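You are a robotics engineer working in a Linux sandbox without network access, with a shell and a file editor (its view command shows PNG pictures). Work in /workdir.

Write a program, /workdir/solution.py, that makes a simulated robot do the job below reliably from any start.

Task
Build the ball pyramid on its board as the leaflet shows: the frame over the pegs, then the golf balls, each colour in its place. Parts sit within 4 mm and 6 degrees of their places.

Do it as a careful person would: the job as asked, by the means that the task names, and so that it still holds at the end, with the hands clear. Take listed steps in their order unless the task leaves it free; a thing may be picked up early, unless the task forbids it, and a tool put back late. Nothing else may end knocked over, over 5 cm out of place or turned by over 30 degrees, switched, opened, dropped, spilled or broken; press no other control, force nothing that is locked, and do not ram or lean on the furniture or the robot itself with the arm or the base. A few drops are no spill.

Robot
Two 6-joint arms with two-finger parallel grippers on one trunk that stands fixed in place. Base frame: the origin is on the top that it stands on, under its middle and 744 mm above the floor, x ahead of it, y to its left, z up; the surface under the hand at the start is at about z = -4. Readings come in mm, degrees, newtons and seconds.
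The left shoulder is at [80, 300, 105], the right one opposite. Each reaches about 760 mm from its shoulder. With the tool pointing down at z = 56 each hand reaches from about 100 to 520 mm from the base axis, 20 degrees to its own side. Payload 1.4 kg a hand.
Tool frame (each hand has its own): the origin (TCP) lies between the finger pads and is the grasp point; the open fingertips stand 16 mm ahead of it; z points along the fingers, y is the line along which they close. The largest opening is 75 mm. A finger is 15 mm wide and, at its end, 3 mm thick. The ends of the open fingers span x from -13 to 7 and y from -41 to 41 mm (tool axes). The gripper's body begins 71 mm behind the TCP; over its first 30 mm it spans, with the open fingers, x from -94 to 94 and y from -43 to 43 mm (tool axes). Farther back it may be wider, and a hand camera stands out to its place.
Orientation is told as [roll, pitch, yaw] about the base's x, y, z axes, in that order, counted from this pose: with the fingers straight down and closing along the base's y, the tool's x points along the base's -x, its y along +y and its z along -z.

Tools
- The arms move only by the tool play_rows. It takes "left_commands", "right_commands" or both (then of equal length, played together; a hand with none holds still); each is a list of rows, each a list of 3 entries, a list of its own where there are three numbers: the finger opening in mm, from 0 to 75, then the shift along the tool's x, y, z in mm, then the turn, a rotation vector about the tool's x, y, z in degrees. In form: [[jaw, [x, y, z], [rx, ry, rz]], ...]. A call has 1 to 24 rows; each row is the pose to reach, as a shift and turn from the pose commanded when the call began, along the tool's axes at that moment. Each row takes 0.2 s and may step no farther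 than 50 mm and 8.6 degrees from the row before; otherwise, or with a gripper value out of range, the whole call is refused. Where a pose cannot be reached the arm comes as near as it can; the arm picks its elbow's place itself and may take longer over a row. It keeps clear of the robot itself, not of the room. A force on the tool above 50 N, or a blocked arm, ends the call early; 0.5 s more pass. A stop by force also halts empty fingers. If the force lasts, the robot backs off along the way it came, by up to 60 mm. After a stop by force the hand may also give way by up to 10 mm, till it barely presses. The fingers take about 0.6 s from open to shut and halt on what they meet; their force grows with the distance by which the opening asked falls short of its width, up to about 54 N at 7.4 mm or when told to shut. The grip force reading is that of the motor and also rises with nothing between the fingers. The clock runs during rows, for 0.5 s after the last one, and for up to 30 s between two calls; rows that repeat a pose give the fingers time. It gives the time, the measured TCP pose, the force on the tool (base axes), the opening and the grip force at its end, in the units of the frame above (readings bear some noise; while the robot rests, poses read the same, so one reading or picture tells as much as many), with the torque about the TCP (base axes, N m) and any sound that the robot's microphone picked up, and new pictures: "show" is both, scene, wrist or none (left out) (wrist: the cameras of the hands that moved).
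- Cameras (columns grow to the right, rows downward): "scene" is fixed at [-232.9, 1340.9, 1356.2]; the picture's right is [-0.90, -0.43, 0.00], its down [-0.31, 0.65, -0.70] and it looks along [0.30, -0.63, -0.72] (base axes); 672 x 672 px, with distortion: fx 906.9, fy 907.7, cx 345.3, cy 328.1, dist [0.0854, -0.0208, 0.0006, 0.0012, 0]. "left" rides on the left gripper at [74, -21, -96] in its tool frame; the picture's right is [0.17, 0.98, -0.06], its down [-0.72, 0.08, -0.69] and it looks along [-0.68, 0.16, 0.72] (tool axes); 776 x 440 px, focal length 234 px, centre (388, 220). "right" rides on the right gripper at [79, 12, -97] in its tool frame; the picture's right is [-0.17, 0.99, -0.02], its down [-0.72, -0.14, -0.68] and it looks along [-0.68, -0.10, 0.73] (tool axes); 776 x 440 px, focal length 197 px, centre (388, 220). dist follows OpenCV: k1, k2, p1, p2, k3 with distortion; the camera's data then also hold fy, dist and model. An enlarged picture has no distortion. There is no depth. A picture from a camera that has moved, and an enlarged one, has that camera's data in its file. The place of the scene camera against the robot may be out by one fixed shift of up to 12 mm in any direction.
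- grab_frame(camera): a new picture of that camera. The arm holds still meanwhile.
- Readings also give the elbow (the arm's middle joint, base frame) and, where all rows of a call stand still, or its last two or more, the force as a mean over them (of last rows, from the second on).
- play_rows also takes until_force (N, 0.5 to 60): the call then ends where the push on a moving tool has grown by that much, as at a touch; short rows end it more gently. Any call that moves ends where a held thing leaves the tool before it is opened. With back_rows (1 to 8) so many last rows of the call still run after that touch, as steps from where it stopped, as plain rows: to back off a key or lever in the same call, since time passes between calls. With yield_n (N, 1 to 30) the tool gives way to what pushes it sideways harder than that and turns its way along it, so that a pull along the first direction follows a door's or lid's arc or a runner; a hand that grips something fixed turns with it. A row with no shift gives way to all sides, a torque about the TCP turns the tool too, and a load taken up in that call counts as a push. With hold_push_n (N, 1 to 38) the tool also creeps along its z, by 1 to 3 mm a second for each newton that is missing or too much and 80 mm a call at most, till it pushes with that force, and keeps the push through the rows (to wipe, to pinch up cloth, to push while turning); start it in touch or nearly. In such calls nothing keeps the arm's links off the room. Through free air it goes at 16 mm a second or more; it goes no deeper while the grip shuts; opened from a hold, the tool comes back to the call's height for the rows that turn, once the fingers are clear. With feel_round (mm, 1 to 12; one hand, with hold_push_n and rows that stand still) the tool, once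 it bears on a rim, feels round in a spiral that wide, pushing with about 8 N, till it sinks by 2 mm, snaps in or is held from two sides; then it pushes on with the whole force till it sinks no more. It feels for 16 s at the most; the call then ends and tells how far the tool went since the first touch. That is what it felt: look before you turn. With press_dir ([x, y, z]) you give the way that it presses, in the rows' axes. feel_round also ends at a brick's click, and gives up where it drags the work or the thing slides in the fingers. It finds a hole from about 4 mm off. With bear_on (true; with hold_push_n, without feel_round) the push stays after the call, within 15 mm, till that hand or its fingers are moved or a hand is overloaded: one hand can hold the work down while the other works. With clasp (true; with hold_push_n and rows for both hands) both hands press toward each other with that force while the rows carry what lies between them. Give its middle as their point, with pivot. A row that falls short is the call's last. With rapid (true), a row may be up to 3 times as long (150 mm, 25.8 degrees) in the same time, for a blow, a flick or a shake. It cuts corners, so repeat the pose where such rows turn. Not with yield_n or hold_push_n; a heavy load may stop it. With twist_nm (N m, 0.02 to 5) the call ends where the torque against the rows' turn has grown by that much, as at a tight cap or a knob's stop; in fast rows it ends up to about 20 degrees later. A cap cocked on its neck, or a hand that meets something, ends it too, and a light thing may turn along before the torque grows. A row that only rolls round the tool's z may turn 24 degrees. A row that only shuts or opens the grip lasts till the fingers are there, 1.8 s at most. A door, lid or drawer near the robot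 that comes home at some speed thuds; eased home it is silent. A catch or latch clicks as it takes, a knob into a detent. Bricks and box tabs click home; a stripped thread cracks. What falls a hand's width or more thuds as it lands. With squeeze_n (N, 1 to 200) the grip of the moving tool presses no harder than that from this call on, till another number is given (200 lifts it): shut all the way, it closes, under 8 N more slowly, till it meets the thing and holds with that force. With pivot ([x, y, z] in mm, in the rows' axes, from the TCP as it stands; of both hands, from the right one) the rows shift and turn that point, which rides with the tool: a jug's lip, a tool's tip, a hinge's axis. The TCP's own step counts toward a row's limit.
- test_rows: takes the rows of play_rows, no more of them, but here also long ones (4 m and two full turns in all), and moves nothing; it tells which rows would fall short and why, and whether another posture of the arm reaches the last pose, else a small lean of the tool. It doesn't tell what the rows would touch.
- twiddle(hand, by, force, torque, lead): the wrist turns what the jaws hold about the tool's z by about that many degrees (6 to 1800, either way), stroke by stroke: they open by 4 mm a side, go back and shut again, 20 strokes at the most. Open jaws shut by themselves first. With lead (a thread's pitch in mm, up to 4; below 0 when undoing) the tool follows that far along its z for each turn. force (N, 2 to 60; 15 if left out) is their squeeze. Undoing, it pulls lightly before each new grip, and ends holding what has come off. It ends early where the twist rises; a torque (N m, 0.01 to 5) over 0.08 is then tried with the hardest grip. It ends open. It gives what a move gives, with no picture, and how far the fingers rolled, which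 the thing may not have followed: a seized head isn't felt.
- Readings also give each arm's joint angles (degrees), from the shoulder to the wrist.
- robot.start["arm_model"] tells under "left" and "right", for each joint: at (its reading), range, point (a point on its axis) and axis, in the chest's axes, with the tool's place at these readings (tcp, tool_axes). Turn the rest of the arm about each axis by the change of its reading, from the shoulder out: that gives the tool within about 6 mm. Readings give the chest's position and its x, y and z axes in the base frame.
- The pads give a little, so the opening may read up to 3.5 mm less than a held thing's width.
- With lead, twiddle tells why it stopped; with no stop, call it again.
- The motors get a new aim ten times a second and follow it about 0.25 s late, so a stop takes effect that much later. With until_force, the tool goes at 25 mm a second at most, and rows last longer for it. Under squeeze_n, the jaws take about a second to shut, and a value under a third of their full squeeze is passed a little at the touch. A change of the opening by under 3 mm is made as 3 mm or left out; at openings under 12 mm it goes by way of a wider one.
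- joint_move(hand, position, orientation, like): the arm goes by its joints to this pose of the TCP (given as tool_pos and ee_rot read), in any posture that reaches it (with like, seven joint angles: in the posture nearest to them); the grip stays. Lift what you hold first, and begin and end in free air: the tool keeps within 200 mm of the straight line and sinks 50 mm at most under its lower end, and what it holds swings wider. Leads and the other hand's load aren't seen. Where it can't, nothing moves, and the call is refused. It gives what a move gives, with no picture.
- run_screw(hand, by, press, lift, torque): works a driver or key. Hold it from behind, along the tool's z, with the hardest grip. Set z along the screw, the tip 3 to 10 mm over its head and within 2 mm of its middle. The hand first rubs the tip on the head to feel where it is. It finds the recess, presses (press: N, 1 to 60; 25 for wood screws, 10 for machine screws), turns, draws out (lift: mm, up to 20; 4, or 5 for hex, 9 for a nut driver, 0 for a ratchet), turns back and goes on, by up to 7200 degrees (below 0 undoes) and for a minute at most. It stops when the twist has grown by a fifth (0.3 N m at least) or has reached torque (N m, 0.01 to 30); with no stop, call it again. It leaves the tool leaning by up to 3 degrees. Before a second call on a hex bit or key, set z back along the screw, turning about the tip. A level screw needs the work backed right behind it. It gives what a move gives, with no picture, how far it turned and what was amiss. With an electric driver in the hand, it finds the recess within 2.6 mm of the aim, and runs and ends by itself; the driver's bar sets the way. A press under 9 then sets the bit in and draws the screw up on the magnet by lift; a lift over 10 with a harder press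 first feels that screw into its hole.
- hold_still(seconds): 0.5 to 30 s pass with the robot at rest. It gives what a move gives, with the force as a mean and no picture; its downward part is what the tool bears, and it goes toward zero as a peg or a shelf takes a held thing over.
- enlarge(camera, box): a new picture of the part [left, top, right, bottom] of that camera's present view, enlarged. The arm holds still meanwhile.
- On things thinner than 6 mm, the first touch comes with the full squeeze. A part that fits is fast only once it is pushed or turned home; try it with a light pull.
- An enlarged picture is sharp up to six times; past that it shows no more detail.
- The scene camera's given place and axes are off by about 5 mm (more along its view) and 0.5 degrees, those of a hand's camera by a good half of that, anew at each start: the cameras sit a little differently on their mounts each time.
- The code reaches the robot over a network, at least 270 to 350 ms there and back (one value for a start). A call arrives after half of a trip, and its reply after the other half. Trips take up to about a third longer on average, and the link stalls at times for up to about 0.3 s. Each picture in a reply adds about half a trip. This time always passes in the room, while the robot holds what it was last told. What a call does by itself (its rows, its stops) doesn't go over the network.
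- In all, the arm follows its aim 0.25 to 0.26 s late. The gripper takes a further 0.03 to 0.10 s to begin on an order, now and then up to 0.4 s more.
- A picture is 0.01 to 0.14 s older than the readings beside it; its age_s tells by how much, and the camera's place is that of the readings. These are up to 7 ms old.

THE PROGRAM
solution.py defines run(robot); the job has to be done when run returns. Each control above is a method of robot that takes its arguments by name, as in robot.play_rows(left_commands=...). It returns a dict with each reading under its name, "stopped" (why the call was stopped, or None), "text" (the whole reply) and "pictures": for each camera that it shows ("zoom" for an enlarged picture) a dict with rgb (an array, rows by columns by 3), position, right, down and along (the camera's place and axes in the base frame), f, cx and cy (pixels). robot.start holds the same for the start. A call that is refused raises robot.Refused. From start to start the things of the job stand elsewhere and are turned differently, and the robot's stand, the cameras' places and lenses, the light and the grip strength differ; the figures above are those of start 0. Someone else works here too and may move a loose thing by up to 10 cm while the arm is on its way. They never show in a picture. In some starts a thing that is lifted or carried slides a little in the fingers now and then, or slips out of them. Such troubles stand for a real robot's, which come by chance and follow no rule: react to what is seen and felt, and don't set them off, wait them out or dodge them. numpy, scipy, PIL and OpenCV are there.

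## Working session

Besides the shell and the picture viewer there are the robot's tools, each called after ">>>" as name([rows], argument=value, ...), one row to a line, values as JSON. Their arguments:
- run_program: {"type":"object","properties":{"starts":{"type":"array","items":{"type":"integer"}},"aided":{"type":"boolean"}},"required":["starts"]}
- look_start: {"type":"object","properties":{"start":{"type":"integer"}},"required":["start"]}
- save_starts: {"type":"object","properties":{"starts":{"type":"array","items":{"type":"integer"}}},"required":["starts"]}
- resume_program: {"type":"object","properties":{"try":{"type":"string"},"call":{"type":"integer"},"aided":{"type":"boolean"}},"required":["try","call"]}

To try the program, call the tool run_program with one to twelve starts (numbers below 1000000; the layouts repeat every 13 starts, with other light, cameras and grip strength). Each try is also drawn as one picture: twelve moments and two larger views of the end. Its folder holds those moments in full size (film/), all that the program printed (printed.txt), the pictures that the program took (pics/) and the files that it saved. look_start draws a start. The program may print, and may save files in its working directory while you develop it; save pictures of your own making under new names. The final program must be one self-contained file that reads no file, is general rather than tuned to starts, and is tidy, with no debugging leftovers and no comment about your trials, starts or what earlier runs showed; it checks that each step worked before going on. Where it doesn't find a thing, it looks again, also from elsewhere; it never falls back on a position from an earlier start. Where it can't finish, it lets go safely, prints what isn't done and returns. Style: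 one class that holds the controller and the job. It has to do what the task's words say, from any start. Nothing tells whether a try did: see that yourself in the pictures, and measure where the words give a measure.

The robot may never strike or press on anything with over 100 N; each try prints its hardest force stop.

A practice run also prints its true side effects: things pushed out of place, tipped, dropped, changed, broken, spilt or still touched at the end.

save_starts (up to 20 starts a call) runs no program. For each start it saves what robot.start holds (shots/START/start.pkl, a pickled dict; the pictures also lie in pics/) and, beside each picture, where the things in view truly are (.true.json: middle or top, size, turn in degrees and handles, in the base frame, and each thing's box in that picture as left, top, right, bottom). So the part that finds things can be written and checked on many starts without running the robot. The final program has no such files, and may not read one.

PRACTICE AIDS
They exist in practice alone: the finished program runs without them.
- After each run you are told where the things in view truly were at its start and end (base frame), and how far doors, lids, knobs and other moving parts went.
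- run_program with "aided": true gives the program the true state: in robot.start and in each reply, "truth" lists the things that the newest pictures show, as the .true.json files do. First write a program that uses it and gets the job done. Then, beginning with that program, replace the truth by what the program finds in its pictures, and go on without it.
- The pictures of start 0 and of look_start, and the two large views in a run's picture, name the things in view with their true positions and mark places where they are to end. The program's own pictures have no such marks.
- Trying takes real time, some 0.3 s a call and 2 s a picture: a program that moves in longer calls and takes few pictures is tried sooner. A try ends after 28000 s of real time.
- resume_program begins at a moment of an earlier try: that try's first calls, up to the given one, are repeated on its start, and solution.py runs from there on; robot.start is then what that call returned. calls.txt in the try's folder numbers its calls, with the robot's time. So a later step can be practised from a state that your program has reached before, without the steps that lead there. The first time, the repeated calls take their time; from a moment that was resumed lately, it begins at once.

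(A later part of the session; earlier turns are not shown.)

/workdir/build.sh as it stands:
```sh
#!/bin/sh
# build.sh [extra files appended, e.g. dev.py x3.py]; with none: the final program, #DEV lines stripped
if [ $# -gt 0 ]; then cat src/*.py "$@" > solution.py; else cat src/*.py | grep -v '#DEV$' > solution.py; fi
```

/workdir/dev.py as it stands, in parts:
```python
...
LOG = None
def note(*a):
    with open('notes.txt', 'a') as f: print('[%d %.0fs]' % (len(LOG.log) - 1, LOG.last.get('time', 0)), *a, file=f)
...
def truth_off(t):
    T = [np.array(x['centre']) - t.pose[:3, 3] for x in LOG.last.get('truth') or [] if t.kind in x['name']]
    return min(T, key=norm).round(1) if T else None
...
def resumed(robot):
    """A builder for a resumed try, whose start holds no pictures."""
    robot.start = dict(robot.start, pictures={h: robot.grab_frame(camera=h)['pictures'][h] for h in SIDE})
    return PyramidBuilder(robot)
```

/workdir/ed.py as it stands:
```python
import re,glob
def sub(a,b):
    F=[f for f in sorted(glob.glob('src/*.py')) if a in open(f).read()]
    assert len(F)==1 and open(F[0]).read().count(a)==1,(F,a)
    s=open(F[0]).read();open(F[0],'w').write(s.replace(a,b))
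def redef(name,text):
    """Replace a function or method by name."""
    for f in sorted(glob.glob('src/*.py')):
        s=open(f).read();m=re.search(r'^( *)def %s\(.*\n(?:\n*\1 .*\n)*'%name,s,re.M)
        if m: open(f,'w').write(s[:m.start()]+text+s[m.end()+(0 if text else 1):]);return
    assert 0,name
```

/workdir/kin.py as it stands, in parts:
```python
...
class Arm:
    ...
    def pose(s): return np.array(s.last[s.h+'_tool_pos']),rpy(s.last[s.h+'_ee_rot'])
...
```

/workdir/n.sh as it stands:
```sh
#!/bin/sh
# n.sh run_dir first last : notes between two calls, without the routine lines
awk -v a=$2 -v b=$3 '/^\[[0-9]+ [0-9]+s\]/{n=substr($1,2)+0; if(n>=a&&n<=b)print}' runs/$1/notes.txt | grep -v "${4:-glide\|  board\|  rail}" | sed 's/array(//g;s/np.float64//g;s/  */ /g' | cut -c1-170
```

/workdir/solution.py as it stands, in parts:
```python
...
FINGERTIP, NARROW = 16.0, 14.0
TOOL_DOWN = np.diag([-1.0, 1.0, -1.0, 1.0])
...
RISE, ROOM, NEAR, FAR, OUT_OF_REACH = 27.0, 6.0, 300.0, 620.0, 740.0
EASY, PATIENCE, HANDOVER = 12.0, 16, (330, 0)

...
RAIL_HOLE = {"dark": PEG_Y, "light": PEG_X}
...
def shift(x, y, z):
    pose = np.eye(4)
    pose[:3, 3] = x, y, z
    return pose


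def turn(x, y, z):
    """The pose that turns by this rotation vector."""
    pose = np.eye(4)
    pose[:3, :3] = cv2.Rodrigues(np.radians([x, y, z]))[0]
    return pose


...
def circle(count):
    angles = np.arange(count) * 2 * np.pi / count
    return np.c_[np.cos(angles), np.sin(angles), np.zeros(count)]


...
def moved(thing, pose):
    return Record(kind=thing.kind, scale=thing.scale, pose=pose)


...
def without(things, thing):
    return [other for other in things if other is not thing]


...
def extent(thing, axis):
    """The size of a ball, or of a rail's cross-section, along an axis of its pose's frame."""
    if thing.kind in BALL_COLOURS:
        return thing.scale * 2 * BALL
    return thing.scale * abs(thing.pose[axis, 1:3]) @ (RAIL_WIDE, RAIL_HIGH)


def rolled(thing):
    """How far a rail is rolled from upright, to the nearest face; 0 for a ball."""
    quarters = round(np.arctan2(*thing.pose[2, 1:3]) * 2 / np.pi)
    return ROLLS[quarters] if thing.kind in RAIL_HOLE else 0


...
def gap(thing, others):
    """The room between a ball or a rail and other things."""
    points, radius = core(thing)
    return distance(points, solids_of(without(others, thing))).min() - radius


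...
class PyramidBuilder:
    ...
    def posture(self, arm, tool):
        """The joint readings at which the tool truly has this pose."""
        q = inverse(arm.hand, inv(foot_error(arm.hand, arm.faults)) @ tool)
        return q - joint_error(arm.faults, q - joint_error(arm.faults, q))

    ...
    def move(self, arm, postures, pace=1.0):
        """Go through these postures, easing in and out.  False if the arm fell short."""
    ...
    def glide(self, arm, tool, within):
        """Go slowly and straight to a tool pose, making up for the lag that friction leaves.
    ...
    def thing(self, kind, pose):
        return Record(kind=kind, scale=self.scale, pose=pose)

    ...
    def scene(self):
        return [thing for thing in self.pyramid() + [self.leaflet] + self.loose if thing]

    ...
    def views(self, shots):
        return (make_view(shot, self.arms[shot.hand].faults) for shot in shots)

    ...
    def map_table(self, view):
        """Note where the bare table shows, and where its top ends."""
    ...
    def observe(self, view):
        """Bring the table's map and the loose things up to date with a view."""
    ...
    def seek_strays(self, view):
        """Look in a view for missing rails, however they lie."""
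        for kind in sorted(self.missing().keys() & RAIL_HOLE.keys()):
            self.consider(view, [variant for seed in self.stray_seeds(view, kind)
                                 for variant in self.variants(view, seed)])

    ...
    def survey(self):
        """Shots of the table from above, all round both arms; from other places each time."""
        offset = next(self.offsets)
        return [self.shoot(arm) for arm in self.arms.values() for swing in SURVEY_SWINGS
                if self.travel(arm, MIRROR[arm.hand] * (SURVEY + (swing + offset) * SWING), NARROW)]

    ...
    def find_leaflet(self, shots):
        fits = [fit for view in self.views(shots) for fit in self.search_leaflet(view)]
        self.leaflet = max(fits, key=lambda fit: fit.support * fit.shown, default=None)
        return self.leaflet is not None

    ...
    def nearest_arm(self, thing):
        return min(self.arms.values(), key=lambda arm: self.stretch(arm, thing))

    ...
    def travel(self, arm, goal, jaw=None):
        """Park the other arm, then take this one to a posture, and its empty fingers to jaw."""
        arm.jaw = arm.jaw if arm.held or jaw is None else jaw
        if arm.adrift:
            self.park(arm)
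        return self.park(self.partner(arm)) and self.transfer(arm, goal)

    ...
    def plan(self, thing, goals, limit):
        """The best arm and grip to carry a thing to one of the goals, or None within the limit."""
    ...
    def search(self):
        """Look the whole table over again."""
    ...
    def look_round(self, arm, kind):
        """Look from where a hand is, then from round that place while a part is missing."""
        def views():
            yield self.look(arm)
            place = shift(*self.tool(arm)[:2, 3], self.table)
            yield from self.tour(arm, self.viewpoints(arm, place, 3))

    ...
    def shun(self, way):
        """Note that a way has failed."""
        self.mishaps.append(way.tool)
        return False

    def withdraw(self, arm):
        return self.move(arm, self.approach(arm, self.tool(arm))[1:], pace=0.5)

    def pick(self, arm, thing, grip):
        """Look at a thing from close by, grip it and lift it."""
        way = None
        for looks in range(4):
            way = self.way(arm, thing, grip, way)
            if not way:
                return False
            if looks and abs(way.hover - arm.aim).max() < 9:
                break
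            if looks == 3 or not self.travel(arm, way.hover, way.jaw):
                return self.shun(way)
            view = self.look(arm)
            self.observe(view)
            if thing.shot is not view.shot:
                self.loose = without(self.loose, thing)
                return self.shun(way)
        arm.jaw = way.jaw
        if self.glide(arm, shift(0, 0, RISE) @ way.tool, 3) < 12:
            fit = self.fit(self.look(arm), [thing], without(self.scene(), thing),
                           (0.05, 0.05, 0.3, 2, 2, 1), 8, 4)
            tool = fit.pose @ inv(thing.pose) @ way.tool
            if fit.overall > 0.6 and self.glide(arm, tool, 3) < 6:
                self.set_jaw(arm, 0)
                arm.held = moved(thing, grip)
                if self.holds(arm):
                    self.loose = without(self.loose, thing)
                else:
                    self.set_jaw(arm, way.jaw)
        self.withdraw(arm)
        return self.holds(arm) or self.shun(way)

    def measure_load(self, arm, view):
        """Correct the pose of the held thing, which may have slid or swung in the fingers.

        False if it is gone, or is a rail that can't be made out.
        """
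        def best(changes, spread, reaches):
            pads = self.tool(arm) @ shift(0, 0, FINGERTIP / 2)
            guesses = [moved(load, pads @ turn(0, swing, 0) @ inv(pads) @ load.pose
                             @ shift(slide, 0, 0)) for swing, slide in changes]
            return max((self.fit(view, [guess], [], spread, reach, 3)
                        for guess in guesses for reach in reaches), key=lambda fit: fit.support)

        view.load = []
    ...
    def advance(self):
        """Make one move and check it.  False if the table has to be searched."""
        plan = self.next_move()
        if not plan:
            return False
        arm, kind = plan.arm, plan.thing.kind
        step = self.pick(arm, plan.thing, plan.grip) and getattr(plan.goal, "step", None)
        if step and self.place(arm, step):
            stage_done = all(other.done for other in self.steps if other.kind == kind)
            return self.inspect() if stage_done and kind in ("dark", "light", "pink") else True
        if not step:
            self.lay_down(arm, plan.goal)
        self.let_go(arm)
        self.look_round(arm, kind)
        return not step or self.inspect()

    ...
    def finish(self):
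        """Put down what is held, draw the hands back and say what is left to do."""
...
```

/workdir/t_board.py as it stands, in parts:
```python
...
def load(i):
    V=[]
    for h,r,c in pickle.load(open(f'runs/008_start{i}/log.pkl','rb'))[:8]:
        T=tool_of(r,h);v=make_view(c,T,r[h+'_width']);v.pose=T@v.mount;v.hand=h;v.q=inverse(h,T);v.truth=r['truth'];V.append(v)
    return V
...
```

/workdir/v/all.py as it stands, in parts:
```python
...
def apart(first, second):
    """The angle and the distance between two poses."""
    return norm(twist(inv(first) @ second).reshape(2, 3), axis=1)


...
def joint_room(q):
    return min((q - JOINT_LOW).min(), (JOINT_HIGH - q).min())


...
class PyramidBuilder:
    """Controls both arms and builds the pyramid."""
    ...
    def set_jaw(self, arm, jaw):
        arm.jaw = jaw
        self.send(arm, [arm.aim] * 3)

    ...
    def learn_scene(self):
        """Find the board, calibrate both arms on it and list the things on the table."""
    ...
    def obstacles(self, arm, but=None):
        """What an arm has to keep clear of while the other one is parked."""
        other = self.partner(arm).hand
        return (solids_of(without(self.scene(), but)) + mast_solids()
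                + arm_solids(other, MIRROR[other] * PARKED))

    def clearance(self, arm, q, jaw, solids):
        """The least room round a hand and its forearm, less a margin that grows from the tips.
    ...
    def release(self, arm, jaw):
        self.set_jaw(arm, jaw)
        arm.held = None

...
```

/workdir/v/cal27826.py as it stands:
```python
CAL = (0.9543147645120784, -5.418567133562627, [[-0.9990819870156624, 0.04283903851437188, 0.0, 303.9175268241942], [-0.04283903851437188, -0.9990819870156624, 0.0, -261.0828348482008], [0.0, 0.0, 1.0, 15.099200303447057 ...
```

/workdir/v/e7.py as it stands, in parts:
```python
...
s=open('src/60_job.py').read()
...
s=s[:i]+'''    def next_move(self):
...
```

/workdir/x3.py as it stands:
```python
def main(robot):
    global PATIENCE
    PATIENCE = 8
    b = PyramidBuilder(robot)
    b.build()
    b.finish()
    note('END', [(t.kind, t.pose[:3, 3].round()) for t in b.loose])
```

```bash
cd /workdir && sed -n 66,92p src/60_job.py
```

```text
    def inspect(self):
        """Look the board over from several places.  False if it wasn't seen where it stood."""
        arm, seen = self.nearest_arm(self.board), False
        last = self.pyramid()[-1].kind
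        if last in BALL_COLOURS:
            steps = [step for step in self.steps if step.kind in BALL_COLOURS]
            postures = self.viewpoints(arm, self.board.pose, 2)
        else:
            steps = [step for step in self.steps if step.kind in RAIL_HOLE][2 * (last == "light"):]
            postures = self.side_postures(arm, steps[:2])
        for view in self.tour(arm, postures):
            if self.locate_board(view):
                seen = True
                self.judge(view, steps)
                self.observe(view)
        return seen

    def search(self):
        """Look the whole table over again."""
        note('SEARCH')  #DEV
        shots = self.survey()
        if any(map(self.locate_board, self.views(shots))):
            self.inspect()
        for view in self.views(shots):
            self.observe(view)
        for view in self.views(shots):
```

```bash
cd /workdir && cat > e15.py <<'EOF'
from ed import *
sub('''    def pick(self, arm, thing, grip):
        """Look at a thing from close by, grip it and lift it."""
        way = None
        for looks in range(4):
            way = self.way(arm, thing, grip, way)
            if not way:
                return False
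            if looks and abs(way.hover - arm.aim).max() < 9:
                break
            if looks == 3 or not self.travel(arm, way.hover, way.jaw):
                return self.shun(way)
''','''    def close_in(self, arm, thing, grip):
        """Hover over a thing and look at it from close by.  Returns the way to it, if any."""
        way = None
        for looks in range(4):
            way = self.way(arm, thing, grip, way)
            if not way or (looks and abs(way.hover - arm.aim).max() < 9):
                return way
            if looks == 3 or not self.travel(arm, way.hover, way.jaw):
                break
''')
sub('''                self.loose = without(self.loose, thing)
                return self.shun(way)
        arm.jaw = way.jaw
''','''                self.loose = without(self.loose, thing)
                break
        return self.shun(way)

    def drag_clear(self, rail):
        """Press the fingertips on a rail and slide it away from what it lies against."""
        arm, others = self.nearest_arm(rail), without(self.scene(), rail)
        under_tips = shift(1, 0, FINGERTIP + extent(rail, 2) / 2) @ TOOL_DOWN @ turn(0, 0, 90)
        way = self.close_in(arm, rail, under_tips @ turn(rolled(rail), 0, 0))
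        note('DRAG', rail.kind, rail.pose[:3, 3], rolled(rail), round(float(gap(rail, others)), 1), way and way.hover, truth_off(rail))  #DEV
        if not way:
            return False
        pull = max((shift(*step) for step in DRAG * circle(12)),
                   key=lambda pull: gap(moved(rail, pull @ rail.pose), others))
        if all(self.glide(arm, shift(0, 0, up) @ way.tool, 2.5) < 6 for up in (RISE, 2)):
            pressed = shift(0, 0, -7) @ way.tool
            self.move(arm, [self.posture(arm, tool) for tool in (pressed, pull @ pressed)], 0.08)
        self.withdraw(arm)
        self.loose = without(self.loose, rail)
        self.look_round(arm, rail.kind)
        return True

    def pick(self, arm, thing, grip):
        """Grip a thing and lift it."""
        way = self.close_in(arm, thing, grip)
        if not way:
            return False
        arm.jaw = way.jaw
''')
sub('EASY, PATIENCE, HANDOVER = 12.0, 16, (330, 0)','EASY, PATIENCE, HANDOVER, DRAG = 12.0, 16, (330, 0), 30.0')
sub('''        if not plan:
            return False
        arm, kind = plan.arm''','''        if not plan:
            return any(self.drag_clear(rail) for rail in self.loose
                       if rail.kind in RAIL_HOLE and gap(rail, self.scene()) < DRAG / 2)
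        arm, kind = plan.arm''')
EOF
python3 e15.py && cat > x11.py <<'EOF'
def main(robot):
    """From a rail that lies against the board."""
    b = resumed(robot)
    b.steps[1].done = True
    b.scale, b.table, P, F = CAL
    for h in F: b.arms[h].faults = np.array(F[h])
    b.board = b.thing('board', np.array(P))
    shots = b.survey(); print('leaflet', b.find_leaflet(shots))
    for v in b.views(shots): b.map_table(v)
    for v in b.views(shots): b.observe(v)
    for v in b.views(shots): b.seek_strays(v)
    print([(t.kind, t.pose[:3, 3], gap(t, b.scene())) for t in b.loose if t.kind in RAIL_HOLE])
    for n in range(4):
        if all(s.done for s in b.steps[:2]): break
        ok = b.advance()
        print('advance', ok, [s.done for s in b.steps[:4]], [(t.kind, t.pose[:3, 3], gap(t, b.scene())) for t in b.loose if t.kind == 'dark'])
        if not ok: b.search()
    b.finish()
EOF
./build.sh dev.py v/cal27826.py x11.py && python3 -c "import ast;ast.parse(open('solution.py').read())"
```

```text
(no output)
```

>>> resume_program(try="036_start27826", call=85, aided=true)

```text
start 27826: the program ran to its end; ended at 413 s after 62 calls; force stops 0; side effects: none; picture: runs/037_start27826/film.png
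truly, at the start (base frame, mm): pyramid board middle [303.0, -251.0, 13.0], turned -177.0 degrees; dark rail middle [335.0, -116.0, 2.0], turned 3.0 degrees; light rail middle [428.0, -412.0, 2.0], turned 15.0 degrees; dark rail middle [353.0, -26.0, 2.0], turned 7.0 degrees; light rail middle [293.0, -495.0, 2.0], turned 11.0 degrees; orange golf ball middle [109.0, -156.0, 14.0], turned -120.0 degrees; white golf ball middle [347.0, -554.0, 19.0], turned -54.0 degrees; orange golf ball middle [555.0, 123.0, 14.0], turned -13.0 degrees; white golf ball middle [567.0, -627.0, 14.0], turned -38.0 degrees; white golf ball middle [495.0, -187.0, 14.0], turned -157.0 degrees; white golf ball middle [290.0, -568.0, 19.0], turned 49.0 degrees; orange golf ball middle [106.0, 179.0, 14.0], turned 36.0 degrees; white golf ball middle [155.0, -421.0, 14.0], turned -13.0 degrees; orange golf ball middle [529.0, -473.0, 14.0], turned -137.0 degrees; yellow golf ball middle [162.0, -24.0, 14.0], turned 89.0 degrees; yellow golf ball middle [156.0, -698.0, 14.0], turned 64.0 degrees
truly, at the end (base frame, mm): pyramid board middle [304.0, -251.0, 13.0], turned -177.0 degrees; dark rail middle [218.0, -266.0, 22.0], turned 93.0 degrees; light rail middle [428.0, -412.0, 2.0], turned 15.0 degrees; dark rail middle [390.0, -258.0, 22.0], turned 93.0 degrees; light rail middle [293.0, -495.0, 2.0], turned 11.0 degrees; white golf ball middle [347.0, -554.0, 19.0], turned -54.0 degrees; white golf ball middle [567.0, -627.0, 14.0], turned -38.0 degrees; white golf ball middle [495.0, -187.0, 14.0], turned -157.0 degrees; white golf ball middle [290.0, -568.0, 19.0], turned 49.0 degrees; white golf ball middle [155.0, -421.0, 14.0], turned -13.0 degrees; orange golf ball middle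 [529.0, -473.0, 14.0], turned -137.0 degrees; yellow golf ball middle [162.0, -24.0, 14.0], turned 89.0 degrees; yellow golf ball middle [156.0, -698.0, 14.0], turned 64.0 degrees; yellow golf ball middle [305.0, 227.0, 14.0], turned 89.0 degrees; yellow golf ball middle [406.0, -717.0, 14.0], turned -161.0 degrees; ball holder middle [384.0, -581.0, -1.0], turned -76.0 degrees
leaflet True
[('dark', array([ 325.99, -129.8 ,    2.31]), np.float64(6.531139769429997)), ('light', array([ 292.72, -496.67,    2.32]), np.float64(31.199531950826483)), ('light', array([ 428.95, -413.39,    2.41]), np.float64(31.812019743795233))]
advance True [False, True, False, False] [('dark', array([ 324.11, -120.24,    2.51]), np.float64(16.243770995015936))]
advance True [np.True_, np.True_, np.False_, False] []
Not in place: light rail, light rail, white ball, white ball, white ball, white ball, white ball, orange ball, orange ball, orange ball, orange ball, yellow ball, yellow ball, yellow ball, yellow ball, pink ball
```

```bash
cd /workdir && ./n.sh 037_start27826 15 45 "  board\|  rail" ; ./py -c "
import pickle,numpy as np
L=pickle.load(open('runs/037_start27826/log.pkl','rb'))
for i in range(24,38):
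    n,k,r=L[i]; print(i,n,r['right_tool_pos'],r['right_ee_rot'],r['right_force'],r['right_width'],[(x['centre'],x.get('tilt')) for x in r.get('truth') or [] if 'dark' in x['name']])
" 2>&1 | tail -20; cat py
```

```text
[29 322s] STEP None
[31 339s] hover dark seen True [ 324.47 -129.08 2.51] 0 moved [-1.53 0.72 0.21] sup 0.85 205 truth [-0.5 -0.9 -0.5]
[31 339s] DRAG dark [ 324.47 -129.08 2.51] 0 7.1 [39.37 14.14 92.91 72.48 0.27 50.9 ] [-0.5 -0.9 -0.5]
[32 342s] glide [ 0.34 0.34 -0.24] -0.02 F [1.2, 0.4, 1.0]
[33 344s] glide [ 0.16 -0.31 -0.07] -0.05 F [0.0, 0.0, 0.1]
[36 351s] round [([ 324., -120., 3.]), 0, (0.96), [-0.1, 0.2, -0.5]))] [([324.0, -120.0, 2.0], 0), ([390.0, -258.0, 22.0], 0)] {}
[36 351s] STEP ('dark', 'right', [ 324.11, -120.24, 2.51]), 0, [ 218.39, -264.75, 22.73]), 6.8)
[38 358s] hover dark seen True [ 324.84 -120.15 2.31] 0 moved [ 0.73 0.09 -0.2 ] sup 0.91 214 truth [-0.8 0.2 -0.3]
[39 361s] glide [ 0.46 0.26 -0.37] 0.06 F [-3.9, -1.6, -0.8]
[40 362s] rise [ 0.12 0.55 -0.36] sup 0.92 0.94 163
[41 364s] glide [ 0.26 -0.3 -0.41] -0.18 F [0.8, -0.3, 1.1]
[42 365s] width 18.2 19.1 [ 0.26 -0.33 -0.72]
[45 372s] load [-0.03 -0.26 -0.03 -0.49 0.08 0.69] 0.90 0.90 114 [-1.8 0.2 -1.5]
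[45 372s] way 2.1 [ 7.23 -25.06 124.22 79.83 11.43 82.02] drop 4
24 play_rows [344.8, -348.7, 278.5] [-7.6, 28.8, 118.5] [0.4, 0.4, 0.5] 13.9 [([324.0, -130.0, 2.0], 0), ([390.0, -258.0, 22.0], 0)]
25 play_rows [344.8, -348.7, 278.5] [-7.5, 28.9, 118.5] [0.4, 1.8, -0.2] 13.9 [([324.0, -130.0, 2.0], 0), ([390.0, -258.0, 22.0], 0)]
26 play_rows [255.0, -513.4, 279.7] [-7.8, 29.3, 80.4] [1.4, 1.0, 0.6] 13.9 [([324.0, -130.0, 2.0], 0), ([390.0, -258.0, 22.0], 0)]
27 play_rows [255.0, -513.4, 279.7] [-7.8, 29.3, 80.4] [0.4, 0.6, 1.4] 13.9 [([324.0, -130.0, 2.0], 0), ([390.0, -258.0, 22.0], 0)]
28 play_rows [83.5, -587.8, 279.6] [-8.0, 29.1, 42.4] [2.8, -1.0, 3.8] 13.9 [([324.0, -130.0, 2.0], 0), ([390.0, -258.0, 22.0], 0)]
29 play_rows [83.1, -587.8, 279.4] [-7.9, 29.1, 42.3] [0.2, -0.2, 2.1] 13.9 [([324.0, -130.0, 2.0], 0), ([390.0, -258.0, 22.0], 0)]
30 play_rows [322.2, -132.0, 106.8] [-0.3, -0.2, 90.0] [-1.3, -1.9, -1.7] 17.0 [([324.0, -130.0, 2.0], 0), ([390.0, -258.0, 22.0], 0)]
31 play_rows [322.3, -131.9, 106.8] [-0.4, -0.2, 90.0] [-0.7, -1.3, -0.1] 17.0 [([324.0, -130.0, 2.0], 0), ([390.0, -258.0, 22.0], 0)]
32 play_rows [320.7, -126.8, 55.5] [-0.2, -0.6, 90.4] [1.2, 0.4, 1.0] 17.0 [([324.0, -130.0, 2.0], 0), ([390.0, -258.0, 22.0], 0)]
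33 play_rows [320.6, -127.4, 30.6] [-0.2, -0.6, 90.3] [0.0, 0.0, 0.1] 17.0 [([324.0, -130.0, 2.0], 0), ([390.0, -258.0, 22.0], 0)]
34 play_rows [319.6, -104.0, 26.4] [-0.4, 0.6, 90.2] [-1.1, -1.7, 2.8] 17.0 [([324.0, -120.0, 2.0], 2), ([390.0, -258.0, 22.0], 0)]
35 play_rows [320.4, -106.2, 100.2] [-0.1, 0.8, 90.0] [-0.5, -1.9, -1.5] 17.0 [([324.0, -120.0, 2.0], 0), ([390.0, -258.0, 22.0], 0)]
36 play_rows [320.5, -106.1, 100.2] [-0.1, 0.8, 90.0] [0.0, -1.0, -0.4] 17.0 [([324.0, -120.0, 2.0], 0), ([390.0, -258.0, 22.0], 0)]
37 play_rows [300.1, -118.4, 93.5] [0.9, -11.9, 0.2] [0.5, 0.6, -0.5] 27.0 [([324.0, -120.0, 2.0], 0), ([390.0, -258.0, 22.0], 0)]
#!/bin/sh
cd /workdir; PYTHONPATH=/workdir:$PYTHONPATH exec python "$@"
```

```bash
cd /workdir && cat > x12.py <<'EOF'
def drag(b, rail, press, back, length):
    self = b
    arm, others = self.nearest_arm(rail), without(self.scene(), rail)
    under_tips = shift(1, 0, FINGERTIP + extent(rail, 2) / 2) @ TOOL_DOWN @ turn(0, 0, 90)
    way = self.close_in(arm, rail, under_tips @ turn(rolled(rail), 0, 0))
    if not way:
        print('no way', rail.pose[:3, 3].round()); return
    step = max((s * rail.pose[:3, 1] for s in (1, -1)), key=lambda s: gap(moved(rail, shift(*length * s) @ rail.pose), others))
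    if gap(moved(rail, shift(*length * step) @ rail.pose), others) < 5:
        print('no room'); return
    was = rail.pose.copy()
    tool = shift(*-back * step) @ way.tool
    if all(self.glide(arm, shift(0, 0, up) @ tool, 2.5) < 6 for up in (RISE, 2)):
        pressed = shift(0, 0, -press) @ tool
        self.move(arm, [self.posture(arm, pressed)], 0.08)
        f0 = LOG.last[arm.hand + '_force']; t0 = self.tool(arm)
        self.move(arm, [self.posture(arm, shift(*length * step) @ pressed)], 0.08)
        f1 = LOG.last[arm.hand + '_force']; t1 = self.tool(arm)
    self.withdraw(arm)
    self.loose = without(self.loose, rail)
    self.look_round(arm, rail.kind)
    new = min((t for t in self.loose if t.kind == rail.kind), key=lambda t: apart(t.pose, was)[1])
    print('press', press, 'back', back, 'F', f0[2], f1[2], 'tip0', ((t0 - way.tool)[:3, 3] @ step).round(1), 'tip', ((t1 - t0)[:3, 3] @ step).round(1), 'rail', ((new.pose - was)[:3, 3] @ step).round(1), rolled(new))
    return new
def main(robot):
    b = PyramidBuilder(robot)
    b.learn_scene()
    for rail in [t for t in b.loose if t.kind in RAIL_HOLE][:3]:
        for press, back in ((7, 0), (7, 4), (13, 4)):
            rail = rail and not rolled(rail) and drag(b, rail, press, back, 30)
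    b.steps = []
    b.finish()
EOF
./build.sh dev.py x12.py
```

```text
(no output)
```

>>> run_program(starts=[27826,0,1,2])

```text
start 27826: the program ran to its end; ended at 360 s after 129 calls; force stops 0; side effects: none; picture: runs/038_start27826/film.png
truly, at the start (base frame, mm): pyramid board middle [303.0, -251.0, 13.0], turned -177.0 degrees; dark rail middle [335.0, -116.0, 2.0], turned 3.0 degrees; light rail middle [428.0, -412.0, 2.0], turned 15.0 degrees; dark rail middle [353.0, -26.0, 2.0], turned 7.0 degrees; light rail middle [293.0, -495.0, 2.0], turned 11.0 degrees; orange golf ball middle [109.0, -156.0, 14.0], turned -120.0 degrees; white golf ball middle [347.0, -554.0, 19.0], turned -54.0 degrees; orange golf ball middle [555.0, 123.0, 14.0], turned -13.0 degrees; white golf ball middle [567.0, -627.0, 14.0], turned -38.0 degrees; white golf ball middle [495.0, -187.0, 14.0], turned -157.0 degrees; white golf ball middle [290.0, -568.0, 19.0], turned 49.0 degrees; orange golf ball middle [106.0, 179.0, 14.0], turned 36.0 degrees; white golf ball middle [155.0, -421.0, 14.0], turned -13.0 degrees; orange golf ball middle [529.0, -473.0, 14.0], turned -137.0 degrees; yellow golf ball middle [162.0, -24.0, 14.0], turned 89.0 degrees; yellow golf ball middle [156.0, -698.0, 14.0], turned 64.0 degrees
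truly, at the end (base frame, mm): pyramid board middle [303.0, -251.0, 13.0], turned -177.0 degrees; dark rail middle [333.0, -86.0, 2.0], turned 3.0 degrees; light rail middle [428.0, -412.0, 2.0], turned 15.0 degrees; dark rail middle [351.0, -10.0, 2.0], turned 7.0 degrees; light rail middle [295.0, -501.0, 2.0], turned 8.0 degrees; white golf ball middle [347.0, -554.0, 19.0], turned -54.0 degrees; white golf ball middle [567.0, -627.0, 14.0], turned -38.0 degrees; white golf ball middle [495.0, -187.0, 14.0], turned -157.0 degrees; white golf ball middle [290.0, -568.0, 19.0], turned 49.0 degrees; white golf ball middle [155.0, -421.0, 14.0], turned -13.0 degrees; orange golf ball middle [529.0, -473.0, 14.0], turned -137.0 degrees; yellow golf ball middle [162.0, -24.0, 14.0], turned 89.0 degrees; yellow golf ball middle [156.0, -698.0, 14.0], turned 64.0 degrees; yellow golf ball middle [305.0, 227.0, 14.0], turned 89.0 degrees; yellow golf ball middle [406.0, -717.0, 14.0], turned -161.0 degrees; ball holder middle [384.0, -581.0, -1.0], turned -76.0 degrees
press 7 back 0 F 4.1 1.9 tip0 0.0 tip 22.4 rail 10.2 0
press 7 back 4 F 2.9 2.6 tip0 -4.6 tip 23.6 rail 10.3 0
press 13 back 4 F 7.2 3.8 tip0 -4.8 tip 15.2 rail 10.4 0
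press 7 back 0 F 3.4 0.0 tip0 0.6 tip 26.6 rail 4.2 0
press 7 back 4 F 1.4 1.0 tip0 -3.3 tip 23.8 rail 6.7 0
press 13 back 4 F 4.6 3.2 tip0 -4.0 tip 16.9 rail 7.3 0
press 7 back 0 F 5.2 2.6 tip0 -0.0 tip 18.8 rail 16.1 0
press 7 back 4 F 4.7 4.1 tip0 -4.1 tip 18.8 rail 16.9 0
press 13 back 4 F 10.1 5.2 tip0 -3.8 tip 8.9 rail 5.4 0
The pyramid is built.

start 0: the program ran to its end; ended at 326 s after 108 calls; force stops 0; side effects: none; picture: runs/038_start0/film.png
truly, at the start (base frame, mm): pyramid board middle [297.0, 189.0, 16.0], turned 169.0 degrees; dark rail middle [469.0, 142.0, 4.0], turned -84.0 degrees; light rail middle [345.0, 0.0, 4.0], turned 1.0 degrees; dark rail middle [311.0, -52.0, 4.0], turned 170.0 degrees; light rail middle [292.0, 371.0, 4.0], turned 160.0 degrees; orange golf ball middle [566.0, 547.0, 17.0], turned -34.0 degrees; white golf ball middle [179.0, -296.0, 17.0], turned -164.0 degrees; orange golf ball middle [494.0, 323.0, 17.0], turned 51.0 degrees; white golf ball middle [250.0, -288.0, 17.0], turned -90.0 degrees; white golf ball middle [368.0, 518.0, 22.0], turned 167.0 degrees; white golf ball middle [260.0, -199.0, 22.0], turned -177.0 degrees; orange golf ball middle [227.0, 660.0, 17.0], turned 69.0 degrees; white golf ball middle [268.0, -125.0, 22.0], turned -33.0 degrees; orange golf ball middle [520.0, -112.0, 17.0], turned 112.0 degrees; yellow golf ball middle [500.0, 639.0, 17.0], turned -20.0 degrees; yellow golf ball middle [133.0, -62.0, 17.0], turned 30.0 degrees
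truly, at the end (base frame, mm): pyramid board middle [297.0, 189.0, 16.0], turned 169.0 degrees; dark rail middle [469.0, 142.0, 4.0], turned -84.0 degrees; light rail middle [345.0, 0.0, 4.0], turned 1.0 degrees; dark rail middle [311.0, -71.0, 4.0], turned 171.0 degrees; light rail middle [305.0, 392.0, 4.0], turned 160.0 degrees; orange golf ball middle [566.0, 547.0, 17.0], turned -34.0 degrees; white golf ball middle [179.0, -296.0, 17.0], turned -164.0 degrees; orange golf ball middle [494.0, 323.0, 17.0], turned 51.0 degrees; white golf ball middle [250.0, -288.0, 17.0], turned -90.0 degrees; white golf ball middle [368.0, 518.0, 22.0], turned 167.0 degrees; white golf ball middle [260.0, -199.0, 22.0], turned -177.0 degrees; orange golf ball middle [227.0, 660.0, 17.0], turned 69.0 degrees; orange golf ball middle [520.0, -112.0, 17.0], turned 112.0 degrees; yellow golf ball middle [500.0, 639.0, 17.0], turned -20.0 degrees; yellow golf ball middle [318.0, 662.0, 17.0], turned 162.0 degrees; yellow golf ball middle [516.0, -203.0, 17.0], turned -10.0 degrees
press 7 back 0 F 2.4 1.8 tip0 -0.1 tip 23.1 rail 21.1 0
press 7 back 4 F 2.1 1.6 tip0 -4.1 tip 25.1 rail 18.2 0
press 13 back 4 F 7.8 6.7 tip0 -4.0 tip 17.1 rail 16.2 0
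press 7 back 0 F 4.7 2.8 tip0 0.6 tip 22.5 rail 22.5 0
press 7 back 4 F 5.6 0.9 tip0 -3.6 tip 24.3 rail 23.0 0
press 13 back 4 F 9.1 8.1 tip0 -4.9 tip 20.2 rail 20.1 0
no way [469. 142.   4.]
The pyramid is built.

start 1: the program ran to its end; ended at 388 s after 131 calls; force stops 0; side effects: none; picture: runs/038_start1/film.png
truly, at the start (base frame, mm): pyramid board middle [345.0, -126.0, 16.0], turned -85.0 degrees; dark rail middle [109.0, -126.0, 4.0], turned -88.0 degrees; light rail middle [452.0, -319.0, 4.0], turned 173.0 degrees; dark rail middle [286.0, 88.0, 4.0], turned 6.0 degrees; light rail middle [285.0, 37.0, 4.0], turned 179.0 degrees; orange golf ball middle [264.0, 328.0, 17.0], turned -173.0 degrees; white golf ball middle [113.0, -443.0, 17.0], turned -76.0 degrees; orange golf ball middle [378.0, 178.0, 22.0], turned -173.0 degrees; white golf ball middle [269.0, -610.0, 17.0], turned -178.0 degrees; white golf ball middle [103.0, 15.0, 17.0], turned -145.0 degrees; white golf ball middle [633.0, -381.0, 17.0], turned -92.0 degrees; orange golf ball middle [398.0, 390.0, 17.0], turned -25.0 degrees; white golf ball middle [487.0, -559.0, 17.0], turned 0.0 degrees; orange golf ball middle [514.0, -232.0, 17.0], turned 90.0 degrees; yellow golf ball middle [71.0, 161.0, 17.0], turned 84.0 degrees; yellow golf ball middle [322.0, -280.0, 17.0], turned -84.0 degrees
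truly, at the end (base frame, mm): pyramid board middle [345.0, -126.0, 16.0], turned -85.0 degrees; dark rail middle [139.0, -128.0, 4.0], turned -84.0 degrees; light rail middle [452.0, -319.0, 4.0], turned 173.0 degrees; dark rail middle [288.0, 107.0, 4.0], turned 1.0 degrees; light rail middle [289.0, 29.0, 4.0], turned 176.0 degrees; orange golf ball middle [264.0, 328.0, 17.0], turned -173.0 degrees; white golf ball middle [113.0, -443.0, 17.0], turned -76.0 degrees; orange golf ball middle [378.0, 178.0, 22.0], turned -173.0 degrees; white golf ball middle [269.0, -610.0, 17.0], turned -178.0 degrees; white golf ball middle [103.0, 15.0, 17.0], turned -145.0 degrees; white golf ball middle [633.0, -381.0, 17.0], turned -92.0 degrees; orange golf ball middle [398.0, 390.0, 17.0], turned -25.0 degrees; white golf ball middle [487.0, -559.0, 17.0], turned 0.0 degrees; orange golf ball middle [514.0, -232.0, 17.0], turned 90.0 degrees; yellow golf ball middle [71.0, 161.0, 17.0], turned 84.0 degrees; yellow golf ball middle [322.0, -280.0, 17.0], turned -84.0 degrees
press 7 back 0 F 3.6 4.4 tip0 -0.4 tip 19.5 rail 11.1 0
press 7 back 4 F 4.1 2.2 tip0 -4.9 tip 19.6 rail 17.2 0
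press 13 back 4 F 7.9 4.8 tip0 -3.8 tip 12.3 rail 7.7 0
press 7 back 0 F 6.3 3.5 tip0 -0.1 tip 17.6 rail 15.5 0
press 7 back 4 F 5.7 3.0 tip0 -5.7 tip 16.4 rail 12.1 0
press 13 back 4 F 12.5 9.0 tip0 -4.5 tip 4.5 rail 2.5 0
press 7 back 0 F 4.0 2.6 tip0 0.3 tip 18.6 rail 16.0 0
press 7 back 4 F 1.9 1.2 tip0 -4.0 tip 23.7 rail 11.3 0
press 13 back 4 F 8.4 2.2 tip0 -4.5 tip 14.4 rail 11.1 0
The pyramid is built.

start 2: the program ran to its end; ended at 387 s after 130 calls; force stops 0; side effects: none; picture: runs/038_start2/film.png
truly, at the start (base frame, mm): pyramid board middle [298.0, 186.0, 12.0], turned -94.0 degrees; dark rail middle [348.0, 336.0, 0.0], turned -9.0 degrees; light rail middle [192.0, 49.0, 0.0], turned -3.0 degrees; dark rail middle [284.0, 441.0, 0.0], turned -4.0 degrees; light rail middle [301.0, -13.0, 0.0], turned -4.0 degrees; orange golf ball middle [473.0, 338.0, 13.0], turned 32.0 degrees; white golf ball middle [134.0, -38.0, 13.0], turned -19.0 degrees; orange golf ball middle [179.0, 376.0, 13.0], turned 8.0 degrees; white golf ball middle [26.0, 153.0, 13.0], turned -29.0 degrees; white golf ball middle [555.0, 582.0, 13.0], turned -3.0 degrees; white golf ball middle [246.0, -262.0, 13.0], turned 145.0 degrees; orange golf ball middle [332.0, 696.0, 13.0], turned 152.0 degrees; white golf ball middle [325.0, -143.0, 18.0], turned -80.0 degrees; orange golf ball middle [420.0, -265.0, 13.0], turned 3.0 degrees; yellow golf ball middle [151.0, 491.0, 13.0], turned 139.0 degrees; yellow golf ball middle [518.0, -105.0, 13.0], turned 57.0 degrees
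truly, at the end (base frame, mm): pyramid board middle [298.0, 186.0, 12.0], turned -94.0 degrees; light rail middle [192.0, 49.0, 0.0], turned -3.0 degrees; dark rail middle [286.0, 455.0, 0.0], turned -4.0 degrees; light rail middle [304.0, -38.0, 0.0], turned -4.0 degrees; orange golf ball middle [179.0, 376.0, 13.0], turned 8.0 degrees; white golf ball middle [26.0, 153.0, 13.0], turned -29.0 degrees; white golf ball middle [555.0, 582.0, 13.0], turned -3.0 degrees; white golf ball middle [246.0, -262.0, 13.0], turned 145.0 degrees; orange golf ball middle [332.0, 696.0, 13.0], turned 152.0 degrees; white golf ball middle [326.0, -149.0, 18.0], turned -80.0 degrees; orange golf ball middle [420.0, -265.0, 13.0], turned 3.0 degrees; yellow golf ball middle [151.0, 491.0, 13.0], turned 139.0 degrees; yellow golf ball middle [518.0, -105.0, 13.0], turned 57.0 degrees; yellow golf ball middle [510.0, 432.0, 13.0], turned -83.0 degrees; yellow golf ball middle [453.0, 51.0, 13.0], turned -111.0 degrees; pink golf ball middle [622.0, 488.0, 13.0], turned -166.0 degrees
press 7 back 0 F 4.9 2.5 tip0 0.8 tip 21.7 rail 9.5 0
press 7 back 4 F 3.2 2.7 tip0 -3.6 tip 20.7 rail 14.1 0
press 13 back 4 F 6.9 9.8 tip0 -3.5 tip 15.3 rail 13.8 0
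press 7 back 0 F 5.7 1.4 tip0 0.6 tip 18.3 rail 9.3 0
press 7 back 4 F 6.1 2.9 tip0 -3.6 tip 19.5 rail 10.6 0
press 13 back 4 F 9.6 9.3 tip0 -4.0 tip 7.7 rail 4.2 0
press 7 back 0 F 3.3 3.7 tip0 0.6 tip 19.7 rail 18.4 0
press 7 back 4 F 2.4 2.5 tip0 -3.1 tip 13.4 rail 3.3 0
press 13 back 4 F 7.1 6.4 tip0 -5.1 tip 8.4 rail 4.8 0
The pyramid is built.
```

```bash
cd /workdir && cat > e16.py <<'EOF'
from ed import *
redef('drag_clear','''    def drag_clear(self, rail):
        """Press the fingertips on a rail and slide it away from what it lies against."""
        def room(pull):
            q = self.posture(arm, pull @ way.tool)
            clear = min(joint_room(q), self.clearance(arm, q, way.jaw, self.obstacles(arm, rail)))
            return clear > 0, gap(moved(rail, pull @ rail.pose), without(self.scene(), rail))

        arm = self.nearest_arm(rail)
        beneath = shift(0, 0, -extent(rail, 2) / 2) @ turn(0, 0, 90) @ turn(rolled(rail), 0, 0)
        tips = (shift(1, 0, FINGERTIP) @ turn(0, lean, 0) @ TOOL_DOWN for lean in (0, 20, -20))
        way = next(filter(None, (self.close_in(arm, rail, tip @ beneath) for tip in tips)), None)
        note('DRAG', rail.kind, rail.pose[:3, 3], rolled(rail), round(float(gap(rail, self.scene())), 1), way and way.hover, truth_off(rail))  #DEV
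        if not way:
            return False
        pull = max((shift(*step) for step in DRAG * circle(12)), key=room)
        if all(self.glide(arm, shift(0, 0, up) @ way.tool, 2.5) < 6 for up in (RISE, 2)):
            for tool in (way.tool, pull @ way.tool):
                self.move(arm, [self.posture(arm, shift(0, 0, -6) @ tool)], pace=0.08)
        self.withdraw(arm)
        self.loose = without(self.loose, rail)
        self.look_round(arm, rail.kind)
        return True
''')
EOF
python3 e16.py && cat > x13.py <<'EOF'
def shove(b, rail):
    """Test set-up: lay a rail beside the board and push it against the board's side."""
    for side, yaw, d in ((1, 0, 96.7), (1, 90, 104.7), (-1, 90, 104.7), (-1, 0, 118.7)):
        edge = b.board.pose @ turn(0, 0, yaw) @ shift(0, side * (d + 10) * b.scale, 0)
        edge[2, 3] = rail.pose[2, 3]
        spot = moved(rail, edge @ shift(0, side * 22, 0))
        if gap(spot, without(b.scene(), rail)) < 17: continue
        plan = b.plan(rail, [spot], np.inf)
        if not plan: continue
        arm = plan.arm
        if not b.pick(arm, rail, plan.grip): return print('pick failed')
        way = b.way(arm, spot, arm.held.pose)
        b.travel(arm, way.hover)
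        for up in (RISE, -way.drop): b.glide(arm, shift(0, 0, up) @ way.tool, 3)
        b.release(arm, way.jaw)
        b.glide(arm, shift(0, 0, 35) @ way.tool, 3)
        b.set_jaw(arm, 0)
        out = side * edge[:3, 1]
        for o, up in ((20, 30), (20, 3), (0, 3), (-12, 3), (0, 3), (0, 30)):
            b.glide(arm, shift(*o * out) @ shift(0, 0, up - way.drop) @ way.tool, 5)
        b.withdraw(arm)
        b.look_round(arm, rail.kind)
        return
    print('no shove')
def main(robot):
    b = PyramidBuilder(robot)
    b.learn_scene()
    show = lambda: [(t.pose[:2, 3].round(), round(float(gap(t, b.scene())), 1)) for t in b.loose if t.kind == 'dark']
    shove(b, min((t for t in b.loose if t.kind == 'dark'), key=lambda t: apart(t.pose, b.board.pose)[1]))
    print(show())
    for n in range(9):
        if all(s.done for s in b.steps[:2]): break
        ok = b.advance()
        print(ok, sum(s.done for s in b.steps[:2]), show())
        if not ok: b.search()
    b.steps = []
    b.finish()
EOF
./build.sh dev.py x13.py
```

```text
(no output)
```

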